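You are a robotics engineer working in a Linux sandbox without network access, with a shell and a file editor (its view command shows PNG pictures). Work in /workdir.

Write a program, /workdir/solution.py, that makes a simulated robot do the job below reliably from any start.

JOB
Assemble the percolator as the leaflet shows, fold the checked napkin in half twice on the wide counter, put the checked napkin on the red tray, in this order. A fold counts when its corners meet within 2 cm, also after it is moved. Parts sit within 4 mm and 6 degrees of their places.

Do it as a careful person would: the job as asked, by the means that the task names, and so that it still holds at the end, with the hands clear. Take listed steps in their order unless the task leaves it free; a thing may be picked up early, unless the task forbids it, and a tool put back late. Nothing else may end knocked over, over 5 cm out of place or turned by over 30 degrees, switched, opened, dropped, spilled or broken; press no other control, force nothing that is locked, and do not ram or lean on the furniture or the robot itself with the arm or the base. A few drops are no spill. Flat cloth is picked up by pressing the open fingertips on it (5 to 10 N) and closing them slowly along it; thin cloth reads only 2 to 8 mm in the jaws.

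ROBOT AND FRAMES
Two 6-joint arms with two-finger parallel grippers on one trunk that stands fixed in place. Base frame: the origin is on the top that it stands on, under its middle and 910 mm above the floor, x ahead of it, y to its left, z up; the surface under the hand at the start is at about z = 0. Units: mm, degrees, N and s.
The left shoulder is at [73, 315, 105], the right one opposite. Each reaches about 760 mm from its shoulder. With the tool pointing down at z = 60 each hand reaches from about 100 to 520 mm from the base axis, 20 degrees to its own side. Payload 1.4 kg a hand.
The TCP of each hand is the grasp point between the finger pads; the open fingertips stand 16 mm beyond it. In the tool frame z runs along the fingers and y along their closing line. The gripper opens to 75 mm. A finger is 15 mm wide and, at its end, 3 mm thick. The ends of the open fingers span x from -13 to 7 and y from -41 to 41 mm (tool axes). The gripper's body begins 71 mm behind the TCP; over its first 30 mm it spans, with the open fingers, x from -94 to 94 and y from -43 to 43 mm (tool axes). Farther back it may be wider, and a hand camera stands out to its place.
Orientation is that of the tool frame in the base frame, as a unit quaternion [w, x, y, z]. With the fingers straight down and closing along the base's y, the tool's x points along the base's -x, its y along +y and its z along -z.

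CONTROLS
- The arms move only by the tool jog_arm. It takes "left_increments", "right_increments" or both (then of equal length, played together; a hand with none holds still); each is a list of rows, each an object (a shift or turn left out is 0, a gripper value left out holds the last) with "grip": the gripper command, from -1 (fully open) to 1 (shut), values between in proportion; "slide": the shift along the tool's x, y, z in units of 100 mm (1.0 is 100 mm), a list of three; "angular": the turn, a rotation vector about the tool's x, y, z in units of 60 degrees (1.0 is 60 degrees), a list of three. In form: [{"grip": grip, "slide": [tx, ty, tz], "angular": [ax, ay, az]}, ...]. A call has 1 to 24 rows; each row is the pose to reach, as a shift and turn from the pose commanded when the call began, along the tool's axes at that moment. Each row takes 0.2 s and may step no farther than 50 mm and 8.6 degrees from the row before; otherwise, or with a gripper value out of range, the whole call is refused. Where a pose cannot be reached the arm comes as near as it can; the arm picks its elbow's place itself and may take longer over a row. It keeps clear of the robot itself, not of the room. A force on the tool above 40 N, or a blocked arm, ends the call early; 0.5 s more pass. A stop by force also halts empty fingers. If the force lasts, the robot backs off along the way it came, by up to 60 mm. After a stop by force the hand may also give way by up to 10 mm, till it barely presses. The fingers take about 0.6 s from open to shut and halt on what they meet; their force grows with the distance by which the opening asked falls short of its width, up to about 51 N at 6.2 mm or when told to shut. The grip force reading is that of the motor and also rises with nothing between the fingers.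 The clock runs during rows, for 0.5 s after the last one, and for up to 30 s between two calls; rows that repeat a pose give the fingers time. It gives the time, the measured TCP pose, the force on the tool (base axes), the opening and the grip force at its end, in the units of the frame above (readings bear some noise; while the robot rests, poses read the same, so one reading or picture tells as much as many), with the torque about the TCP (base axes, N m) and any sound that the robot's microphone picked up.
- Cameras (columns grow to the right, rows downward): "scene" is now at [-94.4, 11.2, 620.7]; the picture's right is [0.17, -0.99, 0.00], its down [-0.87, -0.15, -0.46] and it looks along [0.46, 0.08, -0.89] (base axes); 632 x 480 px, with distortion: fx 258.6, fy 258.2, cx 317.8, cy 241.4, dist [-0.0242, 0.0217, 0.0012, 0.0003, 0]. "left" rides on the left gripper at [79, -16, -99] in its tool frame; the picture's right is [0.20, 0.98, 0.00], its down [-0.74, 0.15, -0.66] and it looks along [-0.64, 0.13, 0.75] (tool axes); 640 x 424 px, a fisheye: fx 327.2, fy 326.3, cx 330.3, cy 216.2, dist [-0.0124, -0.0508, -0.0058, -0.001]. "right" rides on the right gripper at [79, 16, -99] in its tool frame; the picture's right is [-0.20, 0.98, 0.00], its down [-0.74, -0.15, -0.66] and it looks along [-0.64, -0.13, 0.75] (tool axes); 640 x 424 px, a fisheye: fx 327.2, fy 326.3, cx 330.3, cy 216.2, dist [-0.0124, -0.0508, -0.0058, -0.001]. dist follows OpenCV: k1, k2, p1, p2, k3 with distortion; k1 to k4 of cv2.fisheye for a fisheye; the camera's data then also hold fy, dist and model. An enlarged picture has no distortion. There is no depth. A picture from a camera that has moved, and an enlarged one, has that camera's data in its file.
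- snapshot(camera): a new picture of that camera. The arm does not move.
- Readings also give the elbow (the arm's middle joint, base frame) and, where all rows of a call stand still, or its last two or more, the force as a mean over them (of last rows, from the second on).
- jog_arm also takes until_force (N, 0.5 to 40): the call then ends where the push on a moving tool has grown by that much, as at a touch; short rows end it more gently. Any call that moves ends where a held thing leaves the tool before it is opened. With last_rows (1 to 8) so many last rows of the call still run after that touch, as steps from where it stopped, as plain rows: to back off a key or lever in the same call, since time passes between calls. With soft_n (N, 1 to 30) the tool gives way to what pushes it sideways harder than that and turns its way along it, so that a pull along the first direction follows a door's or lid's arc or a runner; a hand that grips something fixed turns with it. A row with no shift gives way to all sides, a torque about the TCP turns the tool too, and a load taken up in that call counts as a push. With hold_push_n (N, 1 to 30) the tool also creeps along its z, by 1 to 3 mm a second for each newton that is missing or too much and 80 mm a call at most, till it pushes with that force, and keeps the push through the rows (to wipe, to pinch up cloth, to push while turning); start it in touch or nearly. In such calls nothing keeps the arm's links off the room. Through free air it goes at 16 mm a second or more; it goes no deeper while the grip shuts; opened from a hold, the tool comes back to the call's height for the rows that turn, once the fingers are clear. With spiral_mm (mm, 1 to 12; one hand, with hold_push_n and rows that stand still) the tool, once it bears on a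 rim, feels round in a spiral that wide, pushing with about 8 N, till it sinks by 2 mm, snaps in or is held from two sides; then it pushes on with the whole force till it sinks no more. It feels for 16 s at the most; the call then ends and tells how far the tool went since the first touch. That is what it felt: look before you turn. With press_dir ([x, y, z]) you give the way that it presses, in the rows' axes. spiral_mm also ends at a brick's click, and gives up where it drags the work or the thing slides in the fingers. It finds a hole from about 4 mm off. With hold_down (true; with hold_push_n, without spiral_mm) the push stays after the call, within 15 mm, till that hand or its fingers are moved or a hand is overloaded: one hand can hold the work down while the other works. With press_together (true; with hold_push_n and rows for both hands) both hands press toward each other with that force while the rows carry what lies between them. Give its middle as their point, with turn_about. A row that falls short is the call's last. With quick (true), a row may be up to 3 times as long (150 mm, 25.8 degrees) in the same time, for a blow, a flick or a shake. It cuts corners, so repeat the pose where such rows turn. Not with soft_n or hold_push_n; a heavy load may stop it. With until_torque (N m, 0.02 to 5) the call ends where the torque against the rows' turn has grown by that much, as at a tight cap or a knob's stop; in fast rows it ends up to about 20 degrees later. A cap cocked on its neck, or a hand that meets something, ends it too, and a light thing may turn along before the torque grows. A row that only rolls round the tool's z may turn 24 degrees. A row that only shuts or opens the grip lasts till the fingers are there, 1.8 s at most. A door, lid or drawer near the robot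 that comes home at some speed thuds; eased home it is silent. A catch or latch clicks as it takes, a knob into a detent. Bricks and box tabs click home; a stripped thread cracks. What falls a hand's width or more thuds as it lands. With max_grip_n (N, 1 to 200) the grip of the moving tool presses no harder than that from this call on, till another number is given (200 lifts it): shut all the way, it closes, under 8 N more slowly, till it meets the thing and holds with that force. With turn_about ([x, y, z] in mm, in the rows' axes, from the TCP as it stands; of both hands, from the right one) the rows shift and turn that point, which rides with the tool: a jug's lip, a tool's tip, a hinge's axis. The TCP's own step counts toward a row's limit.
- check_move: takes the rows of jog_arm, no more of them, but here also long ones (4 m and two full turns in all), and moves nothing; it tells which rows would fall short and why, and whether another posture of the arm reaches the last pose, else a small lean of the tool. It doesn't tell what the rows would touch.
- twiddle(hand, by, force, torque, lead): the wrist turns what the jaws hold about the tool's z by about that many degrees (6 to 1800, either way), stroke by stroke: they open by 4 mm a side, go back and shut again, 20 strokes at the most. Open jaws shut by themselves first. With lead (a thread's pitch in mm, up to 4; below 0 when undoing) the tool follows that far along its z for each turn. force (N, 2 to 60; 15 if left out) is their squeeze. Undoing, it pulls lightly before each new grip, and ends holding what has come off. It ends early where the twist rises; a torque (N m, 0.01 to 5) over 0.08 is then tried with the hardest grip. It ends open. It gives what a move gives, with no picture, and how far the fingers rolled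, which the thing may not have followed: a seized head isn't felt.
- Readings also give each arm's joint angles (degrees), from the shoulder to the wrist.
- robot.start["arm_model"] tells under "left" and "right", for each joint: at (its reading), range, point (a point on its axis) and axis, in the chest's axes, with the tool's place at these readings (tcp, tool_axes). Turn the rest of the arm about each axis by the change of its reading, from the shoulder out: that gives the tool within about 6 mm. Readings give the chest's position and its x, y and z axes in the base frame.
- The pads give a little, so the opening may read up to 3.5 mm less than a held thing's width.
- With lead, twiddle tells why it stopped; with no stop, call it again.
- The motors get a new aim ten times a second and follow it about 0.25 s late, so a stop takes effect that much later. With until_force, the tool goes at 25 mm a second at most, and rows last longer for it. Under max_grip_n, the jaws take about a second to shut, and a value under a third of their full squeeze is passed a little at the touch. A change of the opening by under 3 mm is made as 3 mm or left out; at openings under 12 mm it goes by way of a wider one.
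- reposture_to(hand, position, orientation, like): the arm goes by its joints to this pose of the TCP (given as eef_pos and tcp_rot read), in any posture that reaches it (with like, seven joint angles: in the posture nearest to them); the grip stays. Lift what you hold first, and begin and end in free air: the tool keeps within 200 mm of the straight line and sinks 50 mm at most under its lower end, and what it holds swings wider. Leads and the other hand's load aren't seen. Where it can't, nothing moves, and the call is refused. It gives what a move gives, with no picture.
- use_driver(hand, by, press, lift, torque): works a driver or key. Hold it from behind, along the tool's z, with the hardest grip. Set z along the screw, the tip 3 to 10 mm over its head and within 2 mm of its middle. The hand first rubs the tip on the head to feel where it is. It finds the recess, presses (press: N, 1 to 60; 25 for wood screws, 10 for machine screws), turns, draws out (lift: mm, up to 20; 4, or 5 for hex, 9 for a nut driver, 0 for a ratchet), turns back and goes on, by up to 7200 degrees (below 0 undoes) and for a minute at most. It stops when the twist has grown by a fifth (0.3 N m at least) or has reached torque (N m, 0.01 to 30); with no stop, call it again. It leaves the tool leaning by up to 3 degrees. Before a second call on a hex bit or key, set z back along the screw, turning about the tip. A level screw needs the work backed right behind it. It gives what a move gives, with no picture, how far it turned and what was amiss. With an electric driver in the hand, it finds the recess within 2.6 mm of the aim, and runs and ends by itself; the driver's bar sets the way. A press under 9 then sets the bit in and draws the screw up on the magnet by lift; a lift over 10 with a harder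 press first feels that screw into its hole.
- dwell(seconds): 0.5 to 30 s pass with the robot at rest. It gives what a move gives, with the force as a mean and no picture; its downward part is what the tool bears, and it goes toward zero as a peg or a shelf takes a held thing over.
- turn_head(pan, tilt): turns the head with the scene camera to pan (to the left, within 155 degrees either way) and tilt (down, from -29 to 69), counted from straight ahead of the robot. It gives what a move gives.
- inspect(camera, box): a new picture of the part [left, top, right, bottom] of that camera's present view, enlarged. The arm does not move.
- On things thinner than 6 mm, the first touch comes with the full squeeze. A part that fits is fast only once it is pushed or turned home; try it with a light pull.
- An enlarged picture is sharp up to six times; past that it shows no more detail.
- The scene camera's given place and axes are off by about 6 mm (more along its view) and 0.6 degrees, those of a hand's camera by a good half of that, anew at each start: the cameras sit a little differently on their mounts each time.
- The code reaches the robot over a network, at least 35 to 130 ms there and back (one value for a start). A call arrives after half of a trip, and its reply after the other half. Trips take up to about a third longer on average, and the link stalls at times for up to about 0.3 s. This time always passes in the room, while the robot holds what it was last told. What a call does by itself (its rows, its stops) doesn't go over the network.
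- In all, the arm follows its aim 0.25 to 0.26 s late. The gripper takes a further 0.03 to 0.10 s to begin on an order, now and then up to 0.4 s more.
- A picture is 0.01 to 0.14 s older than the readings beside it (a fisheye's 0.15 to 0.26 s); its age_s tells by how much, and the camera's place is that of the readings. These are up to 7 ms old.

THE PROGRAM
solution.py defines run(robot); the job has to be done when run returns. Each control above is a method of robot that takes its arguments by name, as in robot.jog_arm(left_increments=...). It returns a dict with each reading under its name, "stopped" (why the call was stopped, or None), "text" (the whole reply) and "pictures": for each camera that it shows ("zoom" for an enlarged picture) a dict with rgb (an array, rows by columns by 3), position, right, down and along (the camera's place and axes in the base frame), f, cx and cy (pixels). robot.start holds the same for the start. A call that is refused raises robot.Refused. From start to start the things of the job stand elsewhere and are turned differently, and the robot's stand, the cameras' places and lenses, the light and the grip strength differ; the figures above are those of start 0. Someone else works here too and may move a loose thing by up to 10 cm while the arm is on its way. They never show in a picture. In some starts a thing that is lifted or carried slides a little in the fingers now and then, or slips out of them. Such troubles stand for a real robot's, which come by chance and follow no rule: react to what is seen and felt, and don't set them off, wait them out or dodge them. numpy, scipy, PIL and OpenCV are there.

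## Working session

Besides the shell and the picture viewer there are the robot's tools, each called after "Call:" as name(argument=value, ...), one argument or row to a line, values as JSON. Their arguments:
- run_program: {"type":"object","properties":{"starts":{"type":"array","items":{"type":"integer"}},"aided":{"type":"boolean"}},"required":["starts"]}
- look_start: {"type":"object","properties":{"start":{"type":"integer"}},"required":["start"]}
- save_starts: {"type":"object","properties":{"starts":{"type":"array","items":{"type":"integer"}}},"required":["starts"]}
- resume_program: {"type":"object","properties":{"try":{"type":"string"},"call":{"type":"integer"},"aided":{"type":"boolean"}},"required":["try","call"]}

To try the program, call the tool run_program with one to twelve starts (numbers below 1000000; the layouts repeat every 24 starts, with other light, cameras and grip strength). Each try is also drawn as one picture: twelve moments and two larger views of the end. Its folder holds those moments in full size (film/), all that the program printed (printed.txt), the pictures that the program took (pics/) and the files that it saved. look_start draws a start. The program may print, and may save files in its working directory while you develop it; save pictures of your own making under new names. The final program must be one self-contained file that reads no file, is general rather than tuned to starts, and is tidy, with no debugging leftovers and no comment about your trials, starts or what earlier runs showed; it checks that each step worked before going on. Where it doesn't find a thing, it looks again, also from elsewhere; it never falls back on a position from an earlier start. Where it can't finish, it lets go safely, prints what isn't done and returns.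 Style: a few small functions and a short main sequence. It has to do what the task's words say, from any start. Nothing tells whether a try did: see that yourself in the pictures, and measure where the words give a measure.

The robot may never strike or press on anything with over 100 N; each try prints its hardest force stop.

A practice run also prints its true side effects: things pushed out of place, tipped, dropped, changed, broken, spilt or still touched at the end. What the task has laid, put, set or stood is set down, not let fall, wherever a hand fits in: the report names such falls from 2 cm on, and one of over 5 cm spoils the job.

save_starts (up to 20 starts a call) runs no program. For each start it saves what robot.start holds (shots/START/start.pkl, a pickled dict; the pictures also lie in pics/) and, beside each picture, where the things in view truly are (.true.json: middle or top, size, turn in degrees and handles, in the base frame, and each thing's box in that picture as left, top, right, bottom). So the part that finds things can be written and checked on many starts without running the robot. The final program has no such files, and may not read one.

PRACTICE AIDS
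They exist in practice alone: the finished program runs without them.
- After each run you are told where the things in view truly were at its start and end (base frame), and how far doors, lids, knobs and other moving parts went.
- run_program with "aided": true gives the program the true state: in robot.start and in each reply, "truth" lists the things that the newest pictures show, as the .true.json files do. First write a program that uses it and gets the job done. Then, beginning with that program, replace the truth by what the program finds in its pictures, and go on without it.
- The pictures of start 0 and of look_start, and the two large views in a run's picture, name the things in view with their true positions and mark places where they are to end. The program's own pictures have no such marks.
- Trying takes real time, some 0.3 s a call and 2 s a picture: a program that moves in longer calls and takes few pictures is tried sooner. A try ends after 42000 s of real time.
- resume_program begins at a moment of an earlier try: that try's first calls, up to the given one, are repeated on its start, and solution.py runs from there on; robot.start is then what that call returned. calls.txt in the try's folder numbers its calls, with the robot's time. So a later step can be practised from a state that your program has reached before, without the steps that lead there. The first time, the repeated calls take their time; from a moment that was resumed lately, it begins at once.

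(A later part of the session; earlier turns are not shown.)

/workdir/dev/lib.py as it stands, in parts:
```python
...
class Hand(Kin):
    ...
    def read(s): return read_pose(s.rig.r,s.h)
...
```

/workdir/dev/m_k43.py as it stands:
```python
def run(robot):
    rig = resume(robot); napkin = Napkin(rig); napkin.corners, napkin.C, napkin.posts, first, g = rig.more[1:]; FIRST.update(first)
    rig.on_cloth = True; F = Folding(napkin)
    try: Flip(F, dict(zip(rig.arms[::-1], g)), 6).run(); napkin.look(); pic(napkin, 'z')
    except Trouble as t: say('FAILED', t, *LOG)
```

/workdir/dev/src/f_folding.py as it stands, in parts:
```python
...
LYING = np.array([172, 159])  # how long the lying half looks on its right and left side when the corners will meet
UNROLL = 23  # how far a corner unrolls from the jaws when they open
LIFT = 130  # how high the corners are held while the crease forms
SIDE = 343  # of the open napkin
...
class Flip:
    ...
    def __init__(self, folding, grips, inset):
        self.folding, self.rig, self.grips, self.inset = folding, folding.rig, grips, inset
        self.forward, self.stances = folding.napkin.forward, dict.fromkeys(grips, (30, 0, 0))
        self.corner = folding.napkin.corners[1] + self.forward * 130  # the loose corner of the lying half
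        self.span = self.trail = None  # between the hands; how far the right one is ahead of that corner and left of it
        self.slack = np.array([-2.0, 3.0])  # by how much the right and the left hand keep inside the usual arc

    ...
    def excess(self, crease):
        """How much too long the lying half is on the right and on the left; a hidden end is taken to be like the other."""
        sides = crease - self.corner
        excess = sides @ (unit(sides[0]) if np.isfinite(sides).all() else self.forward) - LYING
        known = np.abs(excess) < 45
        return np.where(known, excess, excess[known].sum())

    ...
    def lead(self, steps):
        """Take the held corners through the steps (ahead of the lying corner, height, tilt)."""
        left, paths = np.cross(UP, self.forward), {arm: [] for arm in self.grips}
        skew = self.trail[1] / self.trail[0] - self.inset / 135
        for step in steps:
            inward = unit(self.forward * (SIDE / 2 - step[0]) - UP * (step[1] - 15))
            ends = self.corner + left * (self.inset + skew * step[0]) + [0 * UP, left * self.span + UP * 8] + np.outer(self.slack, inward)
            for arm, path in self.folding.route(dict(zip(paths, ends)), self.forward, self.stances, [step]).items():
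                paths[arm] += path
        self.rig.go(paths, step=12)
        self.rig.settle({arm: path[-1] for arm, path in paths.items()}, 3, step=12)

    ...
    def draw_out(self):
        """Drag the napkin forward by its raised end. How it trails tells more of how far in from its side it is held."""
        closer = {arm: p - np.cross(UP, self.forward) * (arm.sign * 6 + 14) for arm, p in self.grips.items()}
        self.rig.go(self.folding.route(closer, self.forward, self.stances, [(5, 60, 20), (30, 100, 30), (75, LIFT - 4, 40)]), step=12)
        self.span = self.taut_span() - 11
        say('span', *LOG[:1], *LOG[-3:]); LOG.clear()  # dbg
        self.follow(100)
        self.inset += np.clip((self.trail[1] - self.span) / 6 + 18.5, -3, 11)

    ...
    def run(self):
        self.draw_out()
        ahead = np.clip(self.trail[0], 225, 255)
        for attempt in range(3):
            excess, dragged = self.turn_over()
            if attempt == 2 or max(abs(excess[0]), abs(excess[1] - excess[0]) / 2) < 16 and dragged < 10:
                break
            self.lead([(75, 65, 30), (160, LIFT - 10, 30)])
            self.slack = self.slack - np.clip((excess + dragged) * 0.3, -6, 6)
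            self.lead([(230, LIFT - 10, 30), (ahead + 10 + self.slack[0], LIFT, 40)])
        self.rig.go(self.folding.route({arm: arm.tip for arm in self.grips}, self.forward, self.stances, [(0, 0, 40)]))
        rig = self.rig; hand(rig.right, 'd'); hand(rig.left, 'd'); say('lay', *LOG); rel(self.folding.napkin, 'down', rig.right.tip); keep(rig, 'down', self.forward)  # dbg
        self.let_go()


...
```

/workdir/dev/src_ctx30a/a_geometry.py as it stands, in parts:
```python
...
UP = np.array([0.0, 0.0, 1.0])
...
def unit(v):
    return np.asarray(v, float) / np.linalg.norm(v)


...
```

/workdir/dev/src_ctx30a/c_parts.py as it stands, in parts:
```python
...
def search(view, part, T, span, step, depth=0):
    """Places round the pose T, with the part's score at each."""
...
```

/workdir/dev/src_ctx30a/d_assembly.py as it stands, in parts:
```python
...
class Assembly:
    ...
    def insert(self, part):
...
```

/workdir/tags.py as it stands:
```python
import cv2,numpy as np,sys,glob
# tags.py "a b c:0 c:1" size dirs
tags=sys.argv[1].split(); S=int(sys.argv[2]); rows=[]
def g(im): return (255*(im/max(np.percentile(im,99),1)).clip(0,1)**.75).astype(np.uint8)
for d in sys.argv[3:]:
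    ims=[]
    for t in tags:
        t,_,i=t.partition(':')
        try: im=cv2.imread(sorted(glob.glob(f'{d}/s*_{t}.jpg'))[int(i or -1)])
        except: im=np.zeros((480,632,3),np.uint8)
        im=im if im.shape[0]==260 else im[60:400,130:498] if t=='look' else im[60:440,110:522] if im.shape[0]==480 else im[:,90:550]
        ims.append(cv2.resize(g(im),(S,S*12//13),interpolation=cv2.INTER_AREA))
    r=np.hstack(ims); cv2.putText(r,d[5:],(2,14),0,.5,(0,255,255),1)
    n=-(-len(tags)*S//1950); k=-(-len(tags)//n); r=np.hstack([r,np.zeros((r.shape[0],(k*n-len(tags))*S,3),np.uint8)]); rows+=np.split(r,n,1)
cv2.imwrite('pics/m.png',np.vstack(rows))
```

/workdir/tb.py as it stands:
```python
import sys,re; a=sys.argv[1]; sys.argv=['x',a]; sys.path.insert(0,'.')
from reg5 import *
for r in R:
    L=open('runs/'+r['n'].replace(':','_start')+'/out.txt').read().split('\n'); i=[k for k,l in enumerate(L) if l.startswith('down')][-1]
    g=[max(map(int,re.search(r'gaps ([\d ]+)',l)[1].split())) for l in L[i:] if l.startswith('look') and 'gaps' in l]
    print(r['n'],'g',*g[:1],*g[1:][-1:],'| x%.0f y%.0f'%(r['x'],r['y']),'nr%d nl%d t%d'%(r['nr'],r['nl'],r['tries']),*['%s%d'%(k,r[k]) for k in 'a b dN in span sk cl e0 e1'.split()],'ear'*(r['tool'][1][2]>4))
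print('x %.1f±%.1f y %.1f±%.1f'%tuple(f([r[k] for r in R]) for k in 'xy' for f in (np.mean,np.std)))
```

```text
truly, at the start (base frame, mm): percolator middle [355.0, 202.0, 58.0], turned 6.0 degrees; pump stem middle [195.0, 376.0, 56.0], turned 176.0 degrees; coil spring middle [263.0, 428.0, 12.0], turned 176.0 degrees; coffee strainer middle [320.0, 362.0, 22.0], turned 176.0 degrees; spreader disc middle [329.0, 494.0, 10.0], turned 176.0 degrees; percolator lid middle [205.0, 494.0, 24.0], turned 176.0 degrees; checked napkin middle [373.0, -142.0, 0.0], its own corners [[209.0, 47.0, 1.0], [188.0, -295.0, 1.0], [529.0, -323.0, 1.0], [550.0, 19.0, 1.0]], 100% lying open; wide counter top [400.0, 120.0, 0.0], turned -90.0 degrees; red tray top [259.0, 432.0, 4.0], turned 176.0 degrees; microwave door middle [481.0, -443.0, 144.0], turned to 0.0 degrees (shut 0.0, open 100.0); microwave stop button middle [258.0, -427.0, 47.0], slid to -0.0 (shut 0.0, open 2.0); red tray middle [259.0, 432.0, 6.0], turned 176.0 degrees; microwave start button middle [214.0, -427.0, 47.0], slid to -0.0 (shut 0.0, open 2.0); orange t-shirt middle [195.0, 844.0, 2.0], its own corners (two of the hem, then the upper outer ends) [[362.0, 1075.0, 2.0], [29.0, 1075.0, 2.0], [-57.0, 729.0, 3.0], [447.0, 729.0, 3.0]], the middle of its top edge [195.0, 641.0, 2.0], 100% lying open; microwave turntable middle [472.0, -614.0, 49.0], turned to 0.0 degrees (shut 0.0, open 90.0); toaster cancel button middle [-10.0, -445.0, 38.0], slid to -0.0 (shut 0.0, open 2.0)
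truly, at the end (base frame, mm): percolator middle [354.0, 205.0, 58.0], turned 4.0 degrees; percolator lid middle [364.0, 205.0, 129.0], turned 104.0 degrees; checked napkin middle [249.0, 429.0, 8.0], its own corners [[178.0, 341.0, 5.0], [172.0, 349.0, 5.0], [166.0, 356.0, 5.0], [173.0, 343.0, 5.0]], 28% lying open; wide counter top [400.0, 120.0, 0.0], turned -90.0 degrees; red tray top [259.0, 432.0, 4.0], turned 176.0 degrees; microwave time dial middle [236.0, -418.0, 149.0], turned to 0.0 degrees (shut 0.0, open 330.0); microwave door middle [481.0, -443.0, 144.0], turned to 0.0 degrees (shut 0.0, open 100.0); microwave stop button middle [258.0, -427.0, 47.0], slid to -0.0 (shut 0.0, open 2.0); glass dish middle [425.0, -628.0, 296.0], turned 180.0 degrees; microwave start button middle [214.0, -427.0, 47.0], slid to -0.0 (shut 0.0, open 2.0); red tray middle [259.0, 432.0, 6.0], turned 176.0 degrees; percolator leaflet middle [606.0, 335.0, 133.0], turned -104.0 degrees
truly, parts that move: microwave door turns from 0 (shut) to 100 (open) degrees: 0 at the start, 0 to 0 on the way, 0 at the end; microwave stop button slides from 0 (shut) to 2 (open) mm: -0 at the start, -0 to -0 on the way, -0 at the end; microwave start button slides from 0 (shut) to 2 (open) mm: -0 at the start, -0 to -0 on the way, -0 at the end; microwave turntable turns from 0 (shut) to 90 (open) degrees: 0 at the start, 0 to 0 on the way, 0 at the end; toaster cancel button slides from 0 (shut) to 2 (open) mm: -0 at the start, -0 to -0 on the way, -0 at the end; microwave time dial turns from 0 (shut) to 330 (open) degrees: 0 at the start, 0 to 0 on the way, 0 at the end; toaster browning dial turns from 0 (shut) to 250 (open) degrees: 100 at the start, 100 to 100 on the way, 100 at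 the end; peninsula middle drawer slides from 0 (shut) to 382 (open) mm: 0 at the start, 0 to 0 on the way, 0 at the end
Trying again: the strainer is not where it was seen

start 275: the program ran to its end; ended at 728 s after 599 calls; force stops 0; side effects: none; picture: runs/180_start275/film.png
truly, at the start (base frame, mm): percolator middle [404.0, 77.0, 58.0], turned 5.0 degrees; pump stem middle [363.0, 315.0, 56.0], turned -113.0 degrees; coil spring middle [336.0, 396.0, 12.0], turned -113.0 degrees; coffee strainer middle [417.0, 429.0, 22.0], turned -113.0 degrees; spreader disc middle [295.0, 480.0, 10.0], turned -113.0 degrees; percolator lid middle [254.0, 362.0, 24.0], turned -113.0 degrees; checked napkin middle [370.0, -179.0, 0.0], its own corners [[169.0, -30.0, 1.0], [223.0, -369.0, 1.0], [562.0, -322.0, 1.0], [508.0, 17.0, 1.0]], 100% lying open; wide counter top [400.0, 70.0, 0.0], turned -90.0 degrees; red tray top [330.0, 393.0, 4.0], turned -113.0 degrees; red tray middle [330.0, 393.0, 6.0], turned -113.0 degrees; microwave door middle [481.0, -493.0, 144.0], turned to 0.0 degrees (shut 0.0, open 100.0); microwave time dial middle [236.0, -468.0, 149.0], turned to 0.0 degrees (shut 0.0, open 330.0); microwave stop button middle [258.0, -477.0, 47.0], slid to -0.0 (shut 0.0, open 2.0); microwave start button middle [214.0, -477.0, 47.0], slid to -0.0 (shut 0.0, open 2.0); percolator leaflet middle [710.0, 234.0, 133.0], turned -89.0 degrees; microwave turntable middle [472.0, -663.0, 49.0], turned to 0.0 degrees (shut 0.0, open 90.0)
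truly, at the end (base frame, mm): percolator middle [407.0, 76.0, 58.0], turned 5.0 degrees; percolator lid middle [417.0, 77.0, 129.0], turned 166.0 degrees; checked napkin middle [319.0, 382.0, 7.0], its own corners [[225.0, 341.0, 7.0], [215.0, 340.0, 5.0], [214.0, 347.0, 5.0], [222.0, 343.0, 15.0]], 28% lying open; wide counter top [400.0, 70.0, 0.0], turned -90.0 degrees; red tray top [330.0, 393.0, 4.0], turned -113.0 degrees; microwave time dial middle [236.0, -468.0, 149.0], turned to 0.0 degrees (shut 0.0, open 330.0); microwave door middle [481.0, -493.0, 144.0], turned to 0.0 degrees (shut 0.0, open 100.0); microwave stop button middle [258.0, -477.0, 47.0], slid to -0.0 (shut 0.0, open 2.0); microwave start button middle [214.0, -477.0, 47.0], slid to -0.0 (shut 0.0, open 2.0); red tray middle [330.0, 393.0, 6.0], turned -113.0 degrees; glass dish middle [425.0, -678.0, 296.0], turned 180.0 degrees
truly, parts that move: microwave door turns from 0 (shut) to 100 (open) degrees: 0 at the start, 0 to 0 on the way, 0 at the end; microwave time dial turns from 0 (shut) to 330 (open) degrees: 0 at the start, 0 to 0 on the way, 0 at the end; microwave stop button slides from 0 (shut) to 2 (open) mm: -0 at the start, -0 to -0 on the way, -0 at the end; microwave start button slides from 0 (shut) to 2 (open) mm: -0 at the start, -0 to -0 on the way, -0 at the end; microwave turntable turns from 0 (shut) to 90 (open) degrees: 0 at the start, 0 to 0 on the way, 0 at the end; toaster cancel button slides from 0 (shut) to 2 (open) mm: -0 at the start, -0 to -0 on the way, -0 at the end; toaster browning dial turns from 0 (shut) to 250 (open) degrees: 100 at the start, 100 to 100 on the way, 100 at the end
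```

```bash
cd /workdir; python3 tb.py 180; cat > seq.py <<'E'
import sys,re,glob
for d in sorted(glob.glob(f'runs/{sys.argv[1]}_start*')):
    L=open(d+'/out.txt').read().split('\n'); i=[k for k,l in enumerate(L) if l.startswith('down')]
    if not i: print(d,'-'); continue
    o=[]; cs=[]
    for l in L[i[-1]:]:
        if l.startswith('look') and 'gaps' in l: o.append(str(max(map(int,re.search(r'gaps ([\d ]+)',l)[1].split())))); cs.append(re.search(r'\[\[.*\]\]',l))
        if l.startswith('squeezed'): o.append('T')
        if l.startswith('lane'): o.append('s')
    print(d[-3:],*o,cs[0] and cs[0][0])
E
python3 seq.py 180; python3 tags.py "z g:0 g:1 y" 240 runs/180_start26[4-9]; cp pics/m.png pics/m1.png;  python3 tags.py "z g:0 g:1 y" 240 runs/180_start27*
```

```text
180:264 g 15 14 | x4 y-6 nr1 nl1 t1 a21 b12 dN-1 in10 span121 sk22 cl55 e0-5 e1-8 
180:265 g 13 14 | x-0 y-2 nr1 nl1 t1 a25 b11 dN-4 in6 span128 sk32 cl59 e05 e1-6 
180:266 g 36 30 | x-6 y6 nr3 nl1 t3 a16 b27 dN5 in14 span115 sk40 cl50 e0-16 e1-22 ear
180:267 g 13 15 | x2 y-3 nr1 nl1 t1 a23 b10 dN-1 in6 span125 sk19 cl54 e04 e1-4 
180:268 g 18 22 | x-12 y2 nr1 nl2 t2 a33 b5 dN-14 in7 span146 sk21 cl54 e0-1 e111 ear
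180:269 g 19 20 | x-8 y-8 nr1 nl2 t1 a31 b-2 dN-9 in3 span132 sk-5 cl56 e012 e110 ear
180:270 g 22 25 | x-14 y-2 nr1 nl2 t1 a32 b7 dN-9 in6 span131 sk17 cl55 e011 e114 ear
180:271 g 23 24 | x-15 y2 nr1 nl1 t1 a30 b7 dN-8 in6 span123 sk19 cl51 e0-2 e14 ear
180:272 g 15 11 | x4 y2 nr1 nl1 t1 a25 b17 dN-7 in5 span108 sk43 cl54 e00 e1-5 
180:273 g 18 25 | x-9 y-2 nr1 nl2 t2 a25 b6 dN-8 in2 span136 sk30 cl51 e0-1 e14 ear
180:274 g 17 19 | x-6 y-8 nr1 nl2 t1 a32 b3 dN-7 in7 span150 sk7 cl55 e01 e19 
180:275 g 14 13 | x-8 y2 nr1 nl2 t1 a26 b10 dN-6 in3 span118 sk27 cl54 e0-1 e19 ear
x -5.7±6.4 y -1.4±4.1
264 15 15 15 s 15 s 15 s 15 T 14 [[2,-1],[6,3],[-1,3],[-7,-5]]
265 13 13 13 s 14 s 18 T 14 14 [[7,0],[2,1],[-2,0],[-6,-2]]
266 36 36 36 s 33 s 34 s 34 T 30 [[21,-2],[-3,3],[-5,-7],[-13,7]]
267 13 13 13 s 13 s 13 s 13 T 16 15 [[4,2],[6,-2],[-4,5],[-6,-5]]
268 18 18 18 s 19 s 19 s 19 T 22 [[7,-4],[-3,-4],[-9,1],[5,7]]
269 19 19 19 s 19 s 19 s 19 T 19 20 [[4,-4],[0,1],[-8,7],[4,-5]]
270 22 22 22 s 22 s 23 s 22 T 25 25 [[5,-6],[-3,-3],[-11,3],[9,6]]
271 23 23 23 s 23 s 23 s 31 31 31 T 24 [[3,-3],[-4,-3],[-11,1],[11,5]]
272 15 15 15 s 15 s 14 s 14 T 11 [[4,2],[5,-2],[-1,0],[-7,-1]]
273 18 18 18 s 17 s 17 T 25 [[4,1],[-1,-2],[-8,3],[5,-2]]
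274 17 17 17 s 18 s 18 T 22 19 [[7,-2],[1,1],[-7,7],[0,-6]]
275 14 14 14 s 13 s 13 s 13 T 14 13 [[4,1],[-1,-4],[-6,1],[4,2]]
```

View /workdir/pics/m1.png

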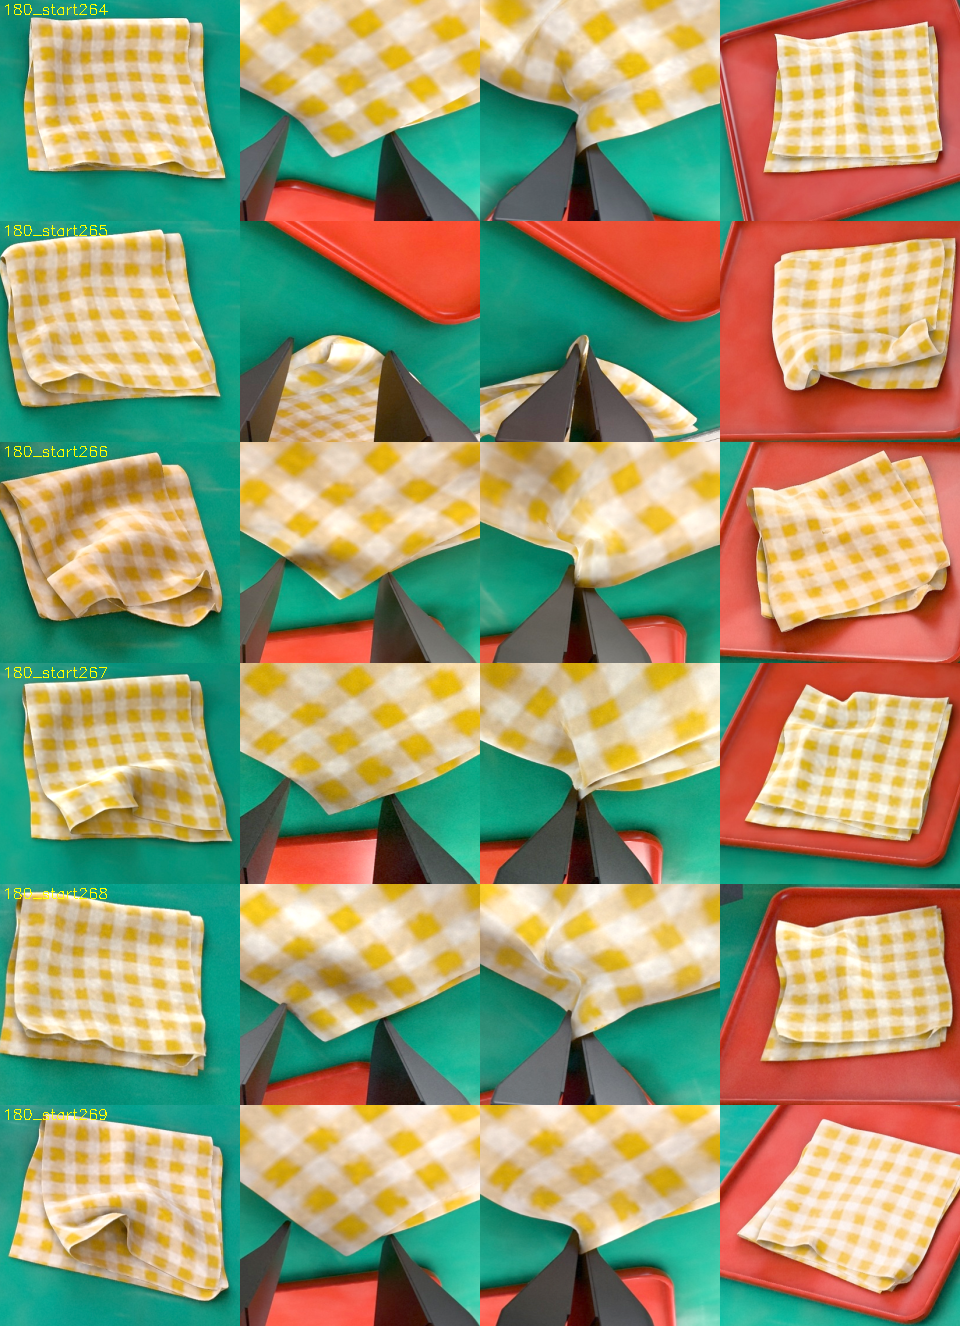

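View /workdir/pics/m.png

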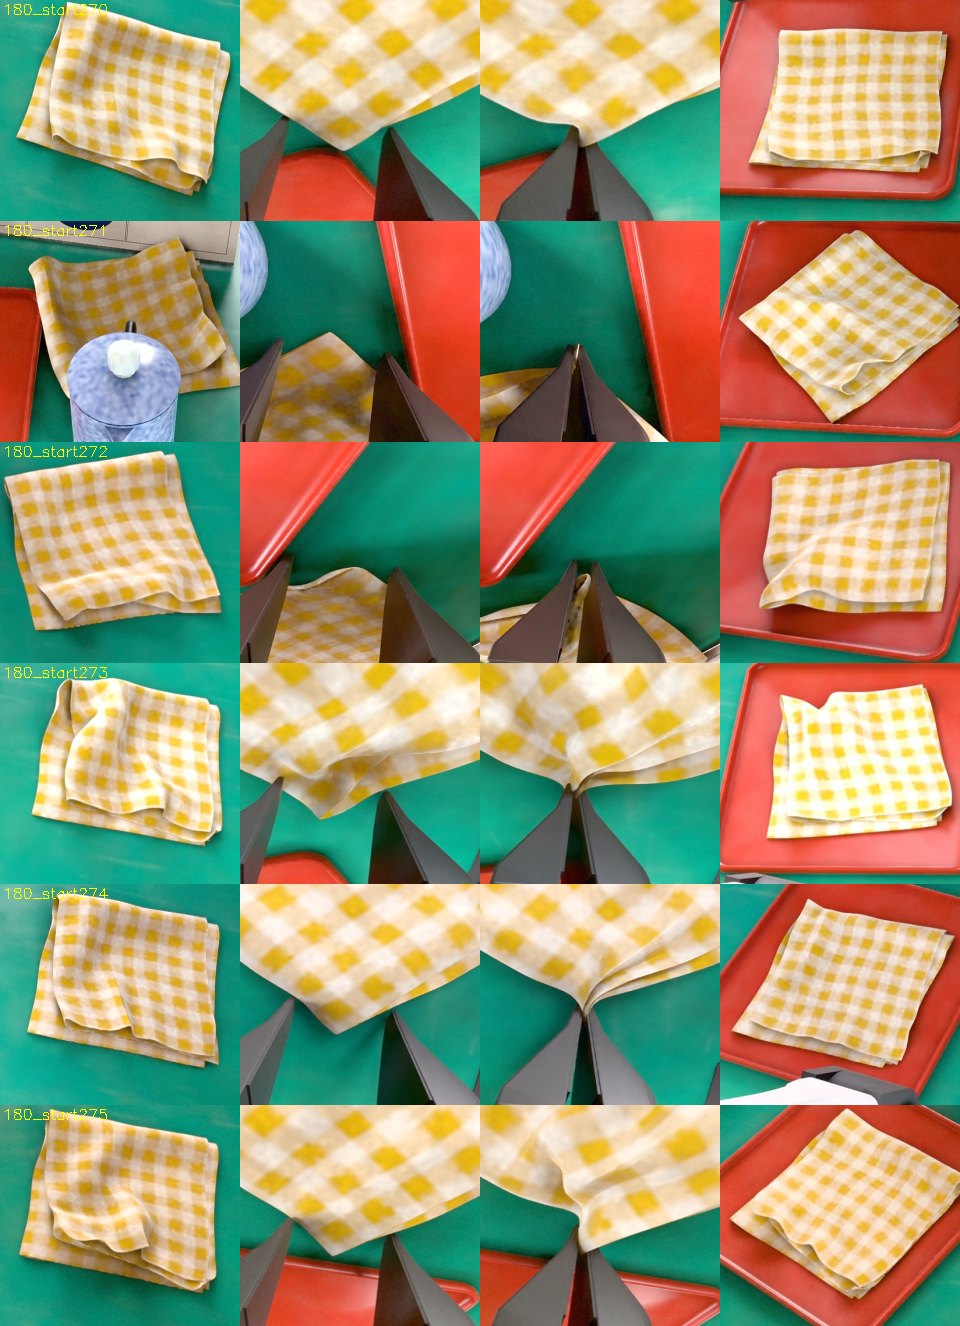

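```bash
cd /workdir; cat reg5.py
```

```text
import sys,itertools,re; sys.argv=['x',sys.argv[1]]; sys.path.insert(0,'.')
import reg2, numpy as np
R=[r for r in reg2.rows if r['n']!='174:166']
for r in R:
    L=open('runs/'+r['n'].replace(':','_start')+'/out.txt').read().split('\n')
    s=[l for l in L if l.startswith('scrape r')][-1].split(); r['w']=float(s[3]); r['cl']=float(s[4]); r['in']=float(s[5][2:]) if s[5][:2]=='in' else 4
    s=[l for l in L if l.startswith('scrape l')]; r['nl']=len(s); r['lcl']=float(s[-1].split()[4])
    lay=[l for l in L if l.startswith('lay')][-1].split()[1:]; num=lambda s:[float(x) for x in re.findall(r'[-+]?\d+',s)]
    r['b160']=num(lay[-2])[3]; r['dh']=num(lay[-2])[0]-num(lay[0])[0]
    c=(np.array(r['post'][0][:2])+r['post'][1][:2])/2-np.array(r['post'][2])/2; r['x'],r['y']=c
K='h dN a b e0 e1 sk a0 span w cl in lcl b160 dh'.split()
if __name__=='__main__':
  for t in 'xy':
    y=np.array([r[t] for r in R]); print(t,len(y),'mean %.1f sd %.1f'%(y.mean(),y.std()))
    for n in (1,2,3):
        out=[]
        for ks in itertools.combinations(K,n):
            X=np.array([[r[k] for k in ks]+[1] for r in R]); H=X@np.linalg.pinv(X); e=(y-H@y)/(1-np.diag(H)); out.append((e.std(),ks,np.linalg.lstsq(X,y,rcond=None)[0].round(2)))
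        for o in sorted(out,key=lambda o:o[0])[:3]: print('  %.1f'%o[0],*o[1:])
```

```bash
cd /workdir && cat > reg6.py <<'E'
import sys,re,glob,itertools,json,numpy as np
num=lambda s:[float(x) for x in re.findall(r'[-+]?\d+\.?\d*',s)]
R=[]
for n in sys.argv[1].split(','):
  for d in sorted(glob.glob(f'runs/{n}_start*')):
    try:
        L=open(d+'/out.txt').read().split('\n'); last=lambda p:[l for l in L if l.startswith(p)][-1]
        r={'n':d[5:].replace('_start',':'),'run':int(n)}
        lay=last('lay').split()[1:]; F=[num(x) for x in lay]; i=[k for k,f in enumerate(F) if len(f)==6]; r['t']=len(i); f=F[i[0]]
        r['a'],r['b'],r['e0'],r['e1']=f[2:]; r['dN']=f[1]-F[1][1]; r['a0'],r['sk']=F[0][2:4]; r['h']=F[1][0]; r['d160']=F[1][1]-F[0][1]
        s=num(last('scrape l')); r['l1'],r['l2'],r['ly'],r['lw'],r['lcl']=s[3],s[6],s[7],s[8],s[9]; r['nl']=min(2,sum(l.startswith('scrape l') for l in L)); r['nr']=sum(l.startswith('scrape r') for l in L)
        s=num(last('scrape r')); r['w'],r['cl']=s[8:10]; r['ear']=s[-1]>4; r['tool']=s[-6:]
        r['span']=num(last('span').split()[-1])[0]
        s=num(last('held')); r['Ny']=s[10]-s[7]; r['Nx']=s[9]-s[6]; r['rot']=s[7]
        P=num(last('p ')); r['P']=P; r['x']=(P[0]+P[3])/2-P[6]/2; r['y']=(P[1]+P[4])/2-P[7]/2
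        R.append(r)
    except Exception as e: pass
R=[r for r in R if r['nr']==1 and r['n']!='174:166']
def fit(t,K,R=R,top=3):
    y=np.array([r[t] for r in R],float); print(t,len(y),'mean %.1f sd %.1f'%(y.mean(),y.std()))
    for n in (1,2,3):
        out=[]
        for ks in itertools.combinations(K,n):
            X=np.array([[r[k] for k in ks]+[1] for r in R],float); H=X@np.linalg.pinv(X); e=(y-H@y)/(1-np.diag(H)); out.append((e.std(),ks,np.linalg.lstsq(X,y,rcond=None)[0].round(2)))
        for o in sorted(out,key=lambda o:o[0])[:top]: print('  %.1f'%o[0],*o[1:])
if __name__=='__main__':
    K='a0 sk h d160 l1 l2 ly lw lcl nl w cl span Ny Nx rot ear'.split()
    for t in ('e0','e1','dN'): fit(t,K)
    for r in R: r['xa']=r['x']+r['a']
    fit('xa',K+['e0','e1','dN'])
E
python3 reg6.py 174,175,176,177,180
```

```text
e0 55 mean 0.5 sd 5.9
  5.6 ('d160',) [-0.93  2.66]
  5.7 ('h',) [-0.74  1.84]
  5.8 ('l2',) [ 0.23 -6.02]
  5.0 ('h', 'rot') [-1.09 -0.35  1.73]
  5.2 ('d160', 'l2') [-1.02  0.27 -4.78]
  5.4 ('h', 'l2') [-0.8   0.26 -5.4 ]
  4.8 ('h', 'span', 'rot') [ -1.15   0.13  -0.34 -15.17]
  4.8 ('h', 'd160', 'rot') [-0.89 -0.56 -0.33  2.7 ]
  4.9 ('h', 'lw', 'rot') [-1.15 -5.27 -0.38 11.66]
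e1 55 mean -1.6 sd 9.1
  8.2 ('d160',) [-1.72  2.3 ]
  8.5 ('h',) [-1.33  0.7 ]
  9.1 ('span',) [  0.22 -30.01]
  7.7 ('h', 'rot') [-1.79 -0.47  0.55]
  7.9 ('h', 'd160') [-0.91 -1.29  2.94]
  8.0 ('h', 'span') [ -1.46   0.27 -33.62]
  7.2 ('h', 'span', 'rot') [ -1.9    0.26  -0.45 -32.21]
  7.4 ('h', 'd160', 'rot') [-1.39 -1.12 -0.42  2.51]
  7.5 ('h', 'nl', 'rot') [-1.91  4.81 -0.62 -6.09]
dN 55 mean -6.4 sd 6.2
  5.2 ('d160',) [ 1.39 -9.6 ]
  6.0 ('Nx',) [  1.11 -14.34]
  6.1 ('h',) [ 0.65 -7.56]
  4.6 ('d160', 'Nx') [  1.48   1.3  -19.08]
  4.8 ('d160', 'l2') [ 1.48 -0.28 -1.92]
  5.0 ('d160', 'l1') [ 1.54 -0.44 -6.85]
  4.2 ('d160', 'l2', 'Nx') [  1.56  -0.26   1.24 -11.42]
  4.4 ('d160', 'l1', 'Nx') [  1.62  -0.44   1.3  -16.33]
  4.6 ('d160', 'Ny', 'Nx') [  1.52   0.26   1.15 -19.35]
xa 55 mean 23.6 sd 5.8
  5.4 ('span',) [ 0.23 -5.68]
  5.6 ('ear',) [-4.25 25.98]
  5.8 ('rot',) [-0.19 23.19]
  5.1 ('span', 'ear') [ 0.23 -4.06 -2.58]
  5.2 ('l2', 'span') [  0.21   0.25 -13.24]
  5.3 ('span', 'rot') [ 0.22 -0.16 -4.78]
  5.0 ('l1', 'span', 'ear') [ 0.33  0.25 -4.22 -7.38]
  5.1 ('span', 'rot', 'ear') [ 0.22 -0.11 -3.64 -2.28]
  5.1 ('l2', 'span', 'ear') [ 0.13  0.24 -3.37 -8.04]
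```

```bash
cd /workdir && grep -h "^lay" runs/180_start*/out.txt; cat > tow.py <<'E'
import sys,re,glob,json,numpy as np
A=[]
for n in sys.argv[1].split(','):
  for d in sorted(glob.glob(f'runs/{n}_start*')):
    L=open(d+'/out.txt').read().split('\n'); i=[k for k,l in enumerate(L) if l.startswith('down')]
    if not i: continue
    S=[]
    for l in L[i[-1]:]:
        m=re.search(r'\[\[.*\]\]',l)
        if l.startswith('look') and m and len(json.loads(m[0]))==4: S.append(np.array(json.loads(m[0]))@[1,1j])
        if l.startswith('squeezed'): S.append(None)
    k=[j for j,s in enumerate(S) if s is None]
    if not k or k[-1]==len(S)-1: continue
    a=S[0]; out=[]
    for b in (S[k[0]-1],S[k[0]+1],S[-1]):
        if b is None: b=S[-1]
        b=min((b*1j**q for q in range(4)),key=lambda b:2*abs((b[2]-b[1])-(a[2]-a[1]))+abs(b-a).sum()*.5)
        out.append(((b-b[1])-(a-a[1]))[[0,3,2]])
    A.append(out)
    if len(sys.argv)>2: print(d[5:],*[' '.join('%d,%d'%(z.real,z.imag) for z in o)+' |' for o in [(a-a[1])[[0,3,2]]]+out])
A=np.array(A); print('median change (outer, inner, N2): before tow, after tow, end'); print(np.median(A.real,0),np.median(A.imag,0),A.real.std(0).round(1),A.imag.std(0).round(1),sep='\n')
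E
python3 tow.py 171,180 v
```

```text
lay +3@270:236,22 +6@273:156,4 +6@272:21,12=-5,-8
lay -0@266:244,32 +3@271:155,10 +3@267:25,11=5,-6
lay -2@296:214,40 -2@293:162,29 -2@292:23,22=-18,-21 -6@301:148,41 -0@290:37,28=0,0 +3@310:142,36 +3@315:16,27=-16,-22
lay +3@282:227,19 +4@283:160,10 +4@282:23,10=4,-4
lay +3@281:230,21 +1@276:164,19 +1@264:36,5=2,13 -2@288:133,18 -2@274:33,5=-1,11
lay -5@279:231,-5 -4@280:159,-5 -4@271:31,-2=12,10
lay -2@267:239,17 -1@269:158,8 -1@260:32,7=11,14
lay -3@281:233,19 -1@284:156,8 -1@276:30,7=-2,4
lay -1@269:236,43 +2@273:156,21 +2@266:25,17=-0,-5
lay +3@285:227,30 +2@284:161,24 +2@266:40,-0=8,1 +2@305:117,16 +2@297:25,6=-1,4
lay +4@280:228,7 +5@282:156,-0 +5@275:32,3=1,9
lay +0@259:248,27 +0@259:159,14 +0@253:26,10=-1,9
171_start228 1,6 -9,4 -4,2 | 0,-2 0,0 0,2 | 7,-5 7,-1 1,2 | 4,-5 7,0 2,2 |
171_start229 3,21 0,31 -11,5 | 5,0 -16,-31 3,-6 | 2,-12 -23,-32 4,-5 | 3,-30 -1,-8 10,1 |
171_start230 6,11 -4,11 -6,2 | 0,-4 0,0 0,0 | 6,-10 4,0 2,2 | 6,-11 3,-1 2,0 |
171_start231 -8,10 -7,5 -9,0 | -4,-2 -3,-1 -1,0 | 8,5 5,13 0,3 | 8,5 5,13 0,3 |
171_start232 -6,2 -6,2 -7,3 | -2,-3 -3,-3 0,-1 | 13,-2 8,6 2,1 | 13,-2 8,6 2,1 |
171_start233 -4,8 -2,7 -10,5 | -1,0 -2,-1 -1,1 | 2,1 1,1 1,1 | 2,0 1,0 2,0 |
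171_start234 -7,1 -8,0 -9,3 | 1,-5 -2,0 1,1 | 1,-6 -1,2 1,3 | -1,-7 -3,1 0,2 |
171_start235 5,4 8,3 -9,5 | 0,1 -4,-2 1,1 | 6,5 2,4 4,3 | 6,5 2,4 4,3 |
171_start236 -4,17 -12,11 -4,4 | -1,-6 1,0 0,-1 | 4,-11 6,-1 2,0 | 4,-11 6,-1 2,0 |
171_start237 -11,-20 -5,-23 -8,-1 | -2,0 -3,-2 1,1 | -1,8 -7,9 0,3 | -1,8 -7,9 0,3 |
171_start238 -3,8 -6,10 -7,5 | -1,0 0,1 0,1 | -1,-4 1,-4 3,1 | -2,-4 -1,-4 2,1 |
171_start239 -4,15 -4,12 -8,5 | -17,13 1,-1 1,0 | -2,7 4,3 2,2 | -1,7 6,3 3,2 |
180_start264 -4,-4 -13,-8 -7,0 | 0,0 0,2 0,2 | 11,-1 7,8 2,2 | 11,-1 7,8 2,2 |
180_start265 5,-1 -8,-3 -4,-1 | 4,-3 0,2 -1,2 | 5,-4 5,-3 1,0 | 5,-4 5,-3 1,0 |
180_start266 24,-5 -10,4 -2,-10 | -9,-11 -2,-1 -1,-1 | -19,-12 -6,2 -4,1 | -19,-12 -6,2 -4,1 |
180_start267 -2,4 -12,-3 -10,7 | 1,-7 -1,-1 0,0 | 7,-3 4,10 1,1 | 5,-3 3,10 0,2 |
180_start268 10,0 8,11 -6,5 | -1,0 -1,0 -2,1 | 1,-8 1,-4 1,0 | 1,-8 1,-4 1,0 |
180_start269 4,-5 4,-6 -8,6 | -1,-3 -4,-1 0,1 | 6,1 2,2 3,2 | 6,2 3,4 3,3 |
180_start270 8,-3 12,9 -8,6 | 2,-7 -3,-7 1,-2 | 3,-8 -1,-5 3,1 | 3,-8 -2,-5 3,1 |
180_start271 7,0 15,8 -7,4 | 4,-13 -18,-6 -1,-1 | 4,-11 -16,-15 1,2 | 4,-11 -16,-15 1,2 |
180_start272 -1,4 -12,1 -6,2 | 2,-6 1,-2 0,0 | 6,-2 8,3 1,0 | 6,-2 8,3 1,0 |
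180_start273 5,3 6,0 -7,5 | 1,-9 -5,-6 0,0 | 6,-14 0,-6 2,0 | 6,-14 0,-6 2,0 |
180_start274 6,-3 -1,-7 -8,6 | 0,-3 -1,0 0,0 | 4,-5 2,1 1,0 | 0,-5 2,1 2,1 |
180_start275 5,5 5,6 -5,5 | 1,-1 -2,-3 0,1 | 5,-2 1,-3 1,1 | 4,-1 1,-1 2,1 |
median change (outer, inner, N2): before tow, after tow, end
[[ 0.  -2.   0. ]
 [ 4.5  2.   1. ]
 [ 4.   2.   2. ]]
[[-3.  -1.   0. ]
 [-4.   1.   1. ]
 [-4.   0.5  1. ]]
[[4.4 4.6 1. ]
 [5.9 7.2 1.6]
 [5.8 5.4 2.3]]
[[4.9 6.3 1.6]
 [6.1 8.8 1.6]
 [8.  6.1 1.1]]
```

```bash
cd /workdir && python3 - <<'E'
import sys; sys.path.insert(0,'dev'); from ed import sub
sub('f_folding.py','UNROLL = 23 ','UNROLL = 18 ',
'np.array([-2.0, 3.0])','np.array([-6.0, 1.0])',
'''inward = unit(self.forward * (SIDE / 2 - step[0]) - UP * (step[1] - 15))''','''inward = unit(self.forward * (SIDE / 2 - step[0]) - UP * (step[1] - 15)) * np.clip(step[1] / 40 - 0.4, 0, 1)''',
'''np.clip((self.trail[1] - self.span) / 6 + 18.5, -3, 11)''','''np.clip((self.trail[1] - self.span) / 6 + 21.5, 0, 14)''',
'''            if attempt == 2 or max(abs(excess[0]), abs(excess[1] - excess[0]) / 2) < 16 and dragged < 10:
                break
            self.lead([(75, 65, 30), (160, LIFT - 10, 30)])
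            self.slack = self.slack - np.clip((excess + dragged) * 0.3, -6, 6)
            self.lead([(230, LIFT - 10, 30), (ahead + 10 + self.slack[0], LIFT, 40)])
''','''            loose = excess[0] < -18 or abs(excess[1] - excess[0]) > 32
            if attempt == 2 or dragged < 8 and not loose:
                break
            self.lead([(75, 65, 30)])
            self.slack = self.slack - np.clip(excess * 0.3 + dragged * 0.4, -6, 8)
            if loose:
                self.lead([(160, LIFT - 10, 30), (230, LIFT - 10, 30), (ahead + 10 + self.slack[0], LIFT, 40)])
''')
E
python3 dev/build.py dev/m_k43.py
```

```text
1844 lines
```

Call:
resume_program(
  try="177_start182",
  call=216,
  aided=true,
)

```text
start 182: the program ran to its end; ended at 385 s after 54 calls; force stops 0; side effects: none; picture: runs/181_start182/film.png
truly, at the start (base frame, mm): percolator middle [438.0, 12.0, 58.0], turned 94.0 degrees; pump stem middle [498.0, 330.0, 56.0], turned 14.0 degrees; coil spring middle [449.0, 260.0, 12.0], turned 14.0 degrees; coffee strainer middle [374.0, 305.0, 22.0], turned 14.0 degrees; spreader disc middle [406.0, 177.0, 10.0], turned 14.0 degrees; percolator lid middle [524.0, 215.0, 24.0], turned 14.0 degrees; checked napkin middle [421.0, -301.0, 0.0], its own corners [[258.0, -111.0, 1.0], [235.0, -453.0, 1.0], [575.0, -483.0, 1.0], [599.0, -141.0, 1.0]], 100% lying open; wide counter top [400.0, -30.0, 0.0], turned -90.0 degrees; red tray top [454.0, 257.0, 4.0], turned 14.0 degrees; red tray middle [454.0, 257.0, 6.0], turned 14.0 degrees; microwave door middle [481.0, -593.0, 144.0], turned to 0.0 degrees (shut 0.0, open 100.0); microwave time dial middle [236.0, -568.0, 149.0], turned to 0.0 degrees (shut 0.0,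 open 330.0); microwave stop button middle [258.0, -577.0, 47.0], slid to -0.0 (shut 0.0, open 2.0); microwave start button middle [214.0, -577.0, 47.0], slid to -0.0 (shut 0.0, open 2.0); splint basket middle [630.0, 580.0, 43.0], turned -180.0 degrees; percolator leaflet middle [737.0, -13.0, 133.0], turned -90.0 degrees
truly, at the end (base frame, mm): percolator middle [438.0, 12.0, 58.0], turned 94.0 degrees; pump stem middle [498.0, 330.0, 56.0], turned 14.0 degrees; coil spring middle [449.0, 260.0, 12.0], turned 14.0 degrees; coffee strainer middle [374.0, 305.0, 22.0], turned 14.0 degrees; spreader disc middle [406.0, 177.0, 10.0], turned 14.0 degrees; percolator lid middle [524.0, 215.0, 24.0], turned 14.0 degrees; checked napkin middle [338.0, -277.0, 4.0], its own corners [[256.0, -337.0, 4.0], [247.0, -347.0, 1.0], [242.0, -341.0, 2.0], [255.0, -335.0, 11.0]], 27% lying open; wide counter top [400.0, -30.0, 0.0], turned -90.0 degrees; red tray top [454.0, 257.0, 4.0], turned 14.0 degrees; microwave time dial middle [236.0, -568.0, 149.0], turned to 0.0 degrees (shut 0.0, open 330.0); microwave door middle [481.0, -593.0, 144.0], turned to 0.0 degrees (shut 0.0, open 100.0); red tray middle [454.0, 257.0, 6.0], turned 14.0 degrees; microwave stop button middle [258.0, -577.0, 47.0], slid to -0.0 (shut 0.0, open 2.0); microwave start button middle [214.0, -577.0, 47.0], slid to -0.0 (shut 0.0, open 2.0)
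truly, parts that move: microwave door turns from 0 (shut) to 100 (open) degrees: 0 at the start, 0 to 0 on the way, 0 at the end; microwave time dial turns from 0 (shut) to 330 (open) degrees: 0 at the start, 0 to 0 on the way, 0 at the end; microwave stop button slides from 0 (shut) to 2 (open) mm: -0 at the start, -0 to -0 on the way, -0 at the end; microwave start button slides from 0 (shut) to 2 (open) mm: -0 at the start, -0 to -0 on the way, -0 at the end; toaster cancel button slides from 0 (shut) to 2 (open) mm: -0 at the start, -0 to -0 on the way, -0 at the end; toaster browning dial turns from 0 (shut) to 250 (open) degrees: 100 at the start, 100 to 100 on the way, 100 at the end; toaster lever slides from 0 (shut) to 76 (open) mm: -0 at the start, -0 to -0 on the way, -0 at the end
```

```bash
cd /workdir; cat runs/181_start182/out.txt | cut -c1-220
```

```text
resumed with stored state
span 98 114 115+0.4 117+1.0
lay +1@274:234,31 -1@271:160,22 -1@256:33,15=-2,9 -6@257:155,32 -6@246:28,15=-5,10 -5@251:154,28 -5@238:29,15=-5,9
down [[206,-1,24],[205,-2,22],[228,-19,0],[233,-12,0]] [201 0 16] # 44
p [-28,12,24] [-30,11,22] [-6,-5] N [0,0]
p [-13,6,2] [-12,7,9] [-6,-5] N [0,0]
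look [ 330. -273.] -13 [180. 161.] gaps 14 15 7 8 18 17 [[5,4],[-1,-8],[-8,-3],[4,6]] z 26 # 53
```

```bash
cd /workdir; python3 tags.py "B C L:0 L:1 R:0 d:0 d:1" 200 runs/177_start182 runs/177_start184 runs/180_start268 runs/180_start270 runs/177_start189 runs/177_start185 runs/180_start264
```

```text
(no output)
```

View /workdir/pics/m.png

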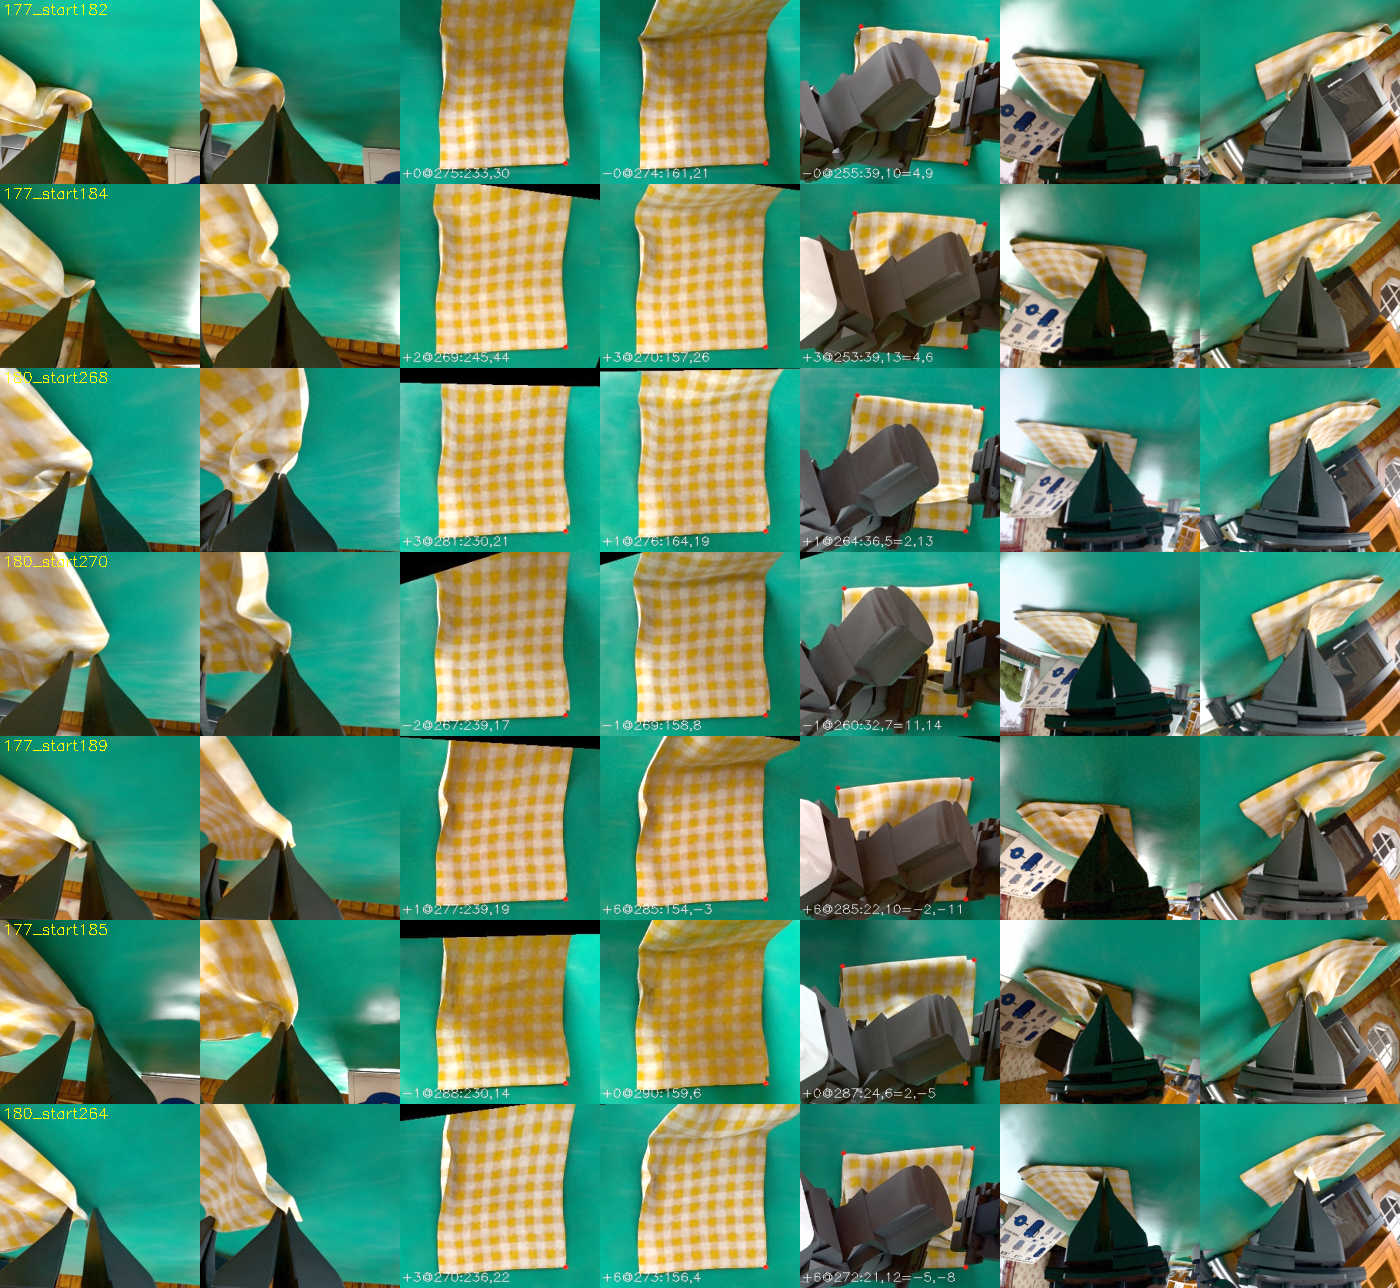

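```bash
cd /workdir && python3 - <<'E'
import sys; sys.path.insert(0,'dev'); from ed import sub
sub('f_folding.py','np.array([-6.0, 1.0])','np.array([-5.0, -10.0])',
'* np.clip(step[1] / 40 - 0.4, 0, 1)','* (step[1] - 15) / (LIFT - 15)')
E
python3 dev/build.py dev/m_k43.py
```

```text
1844 lines
```

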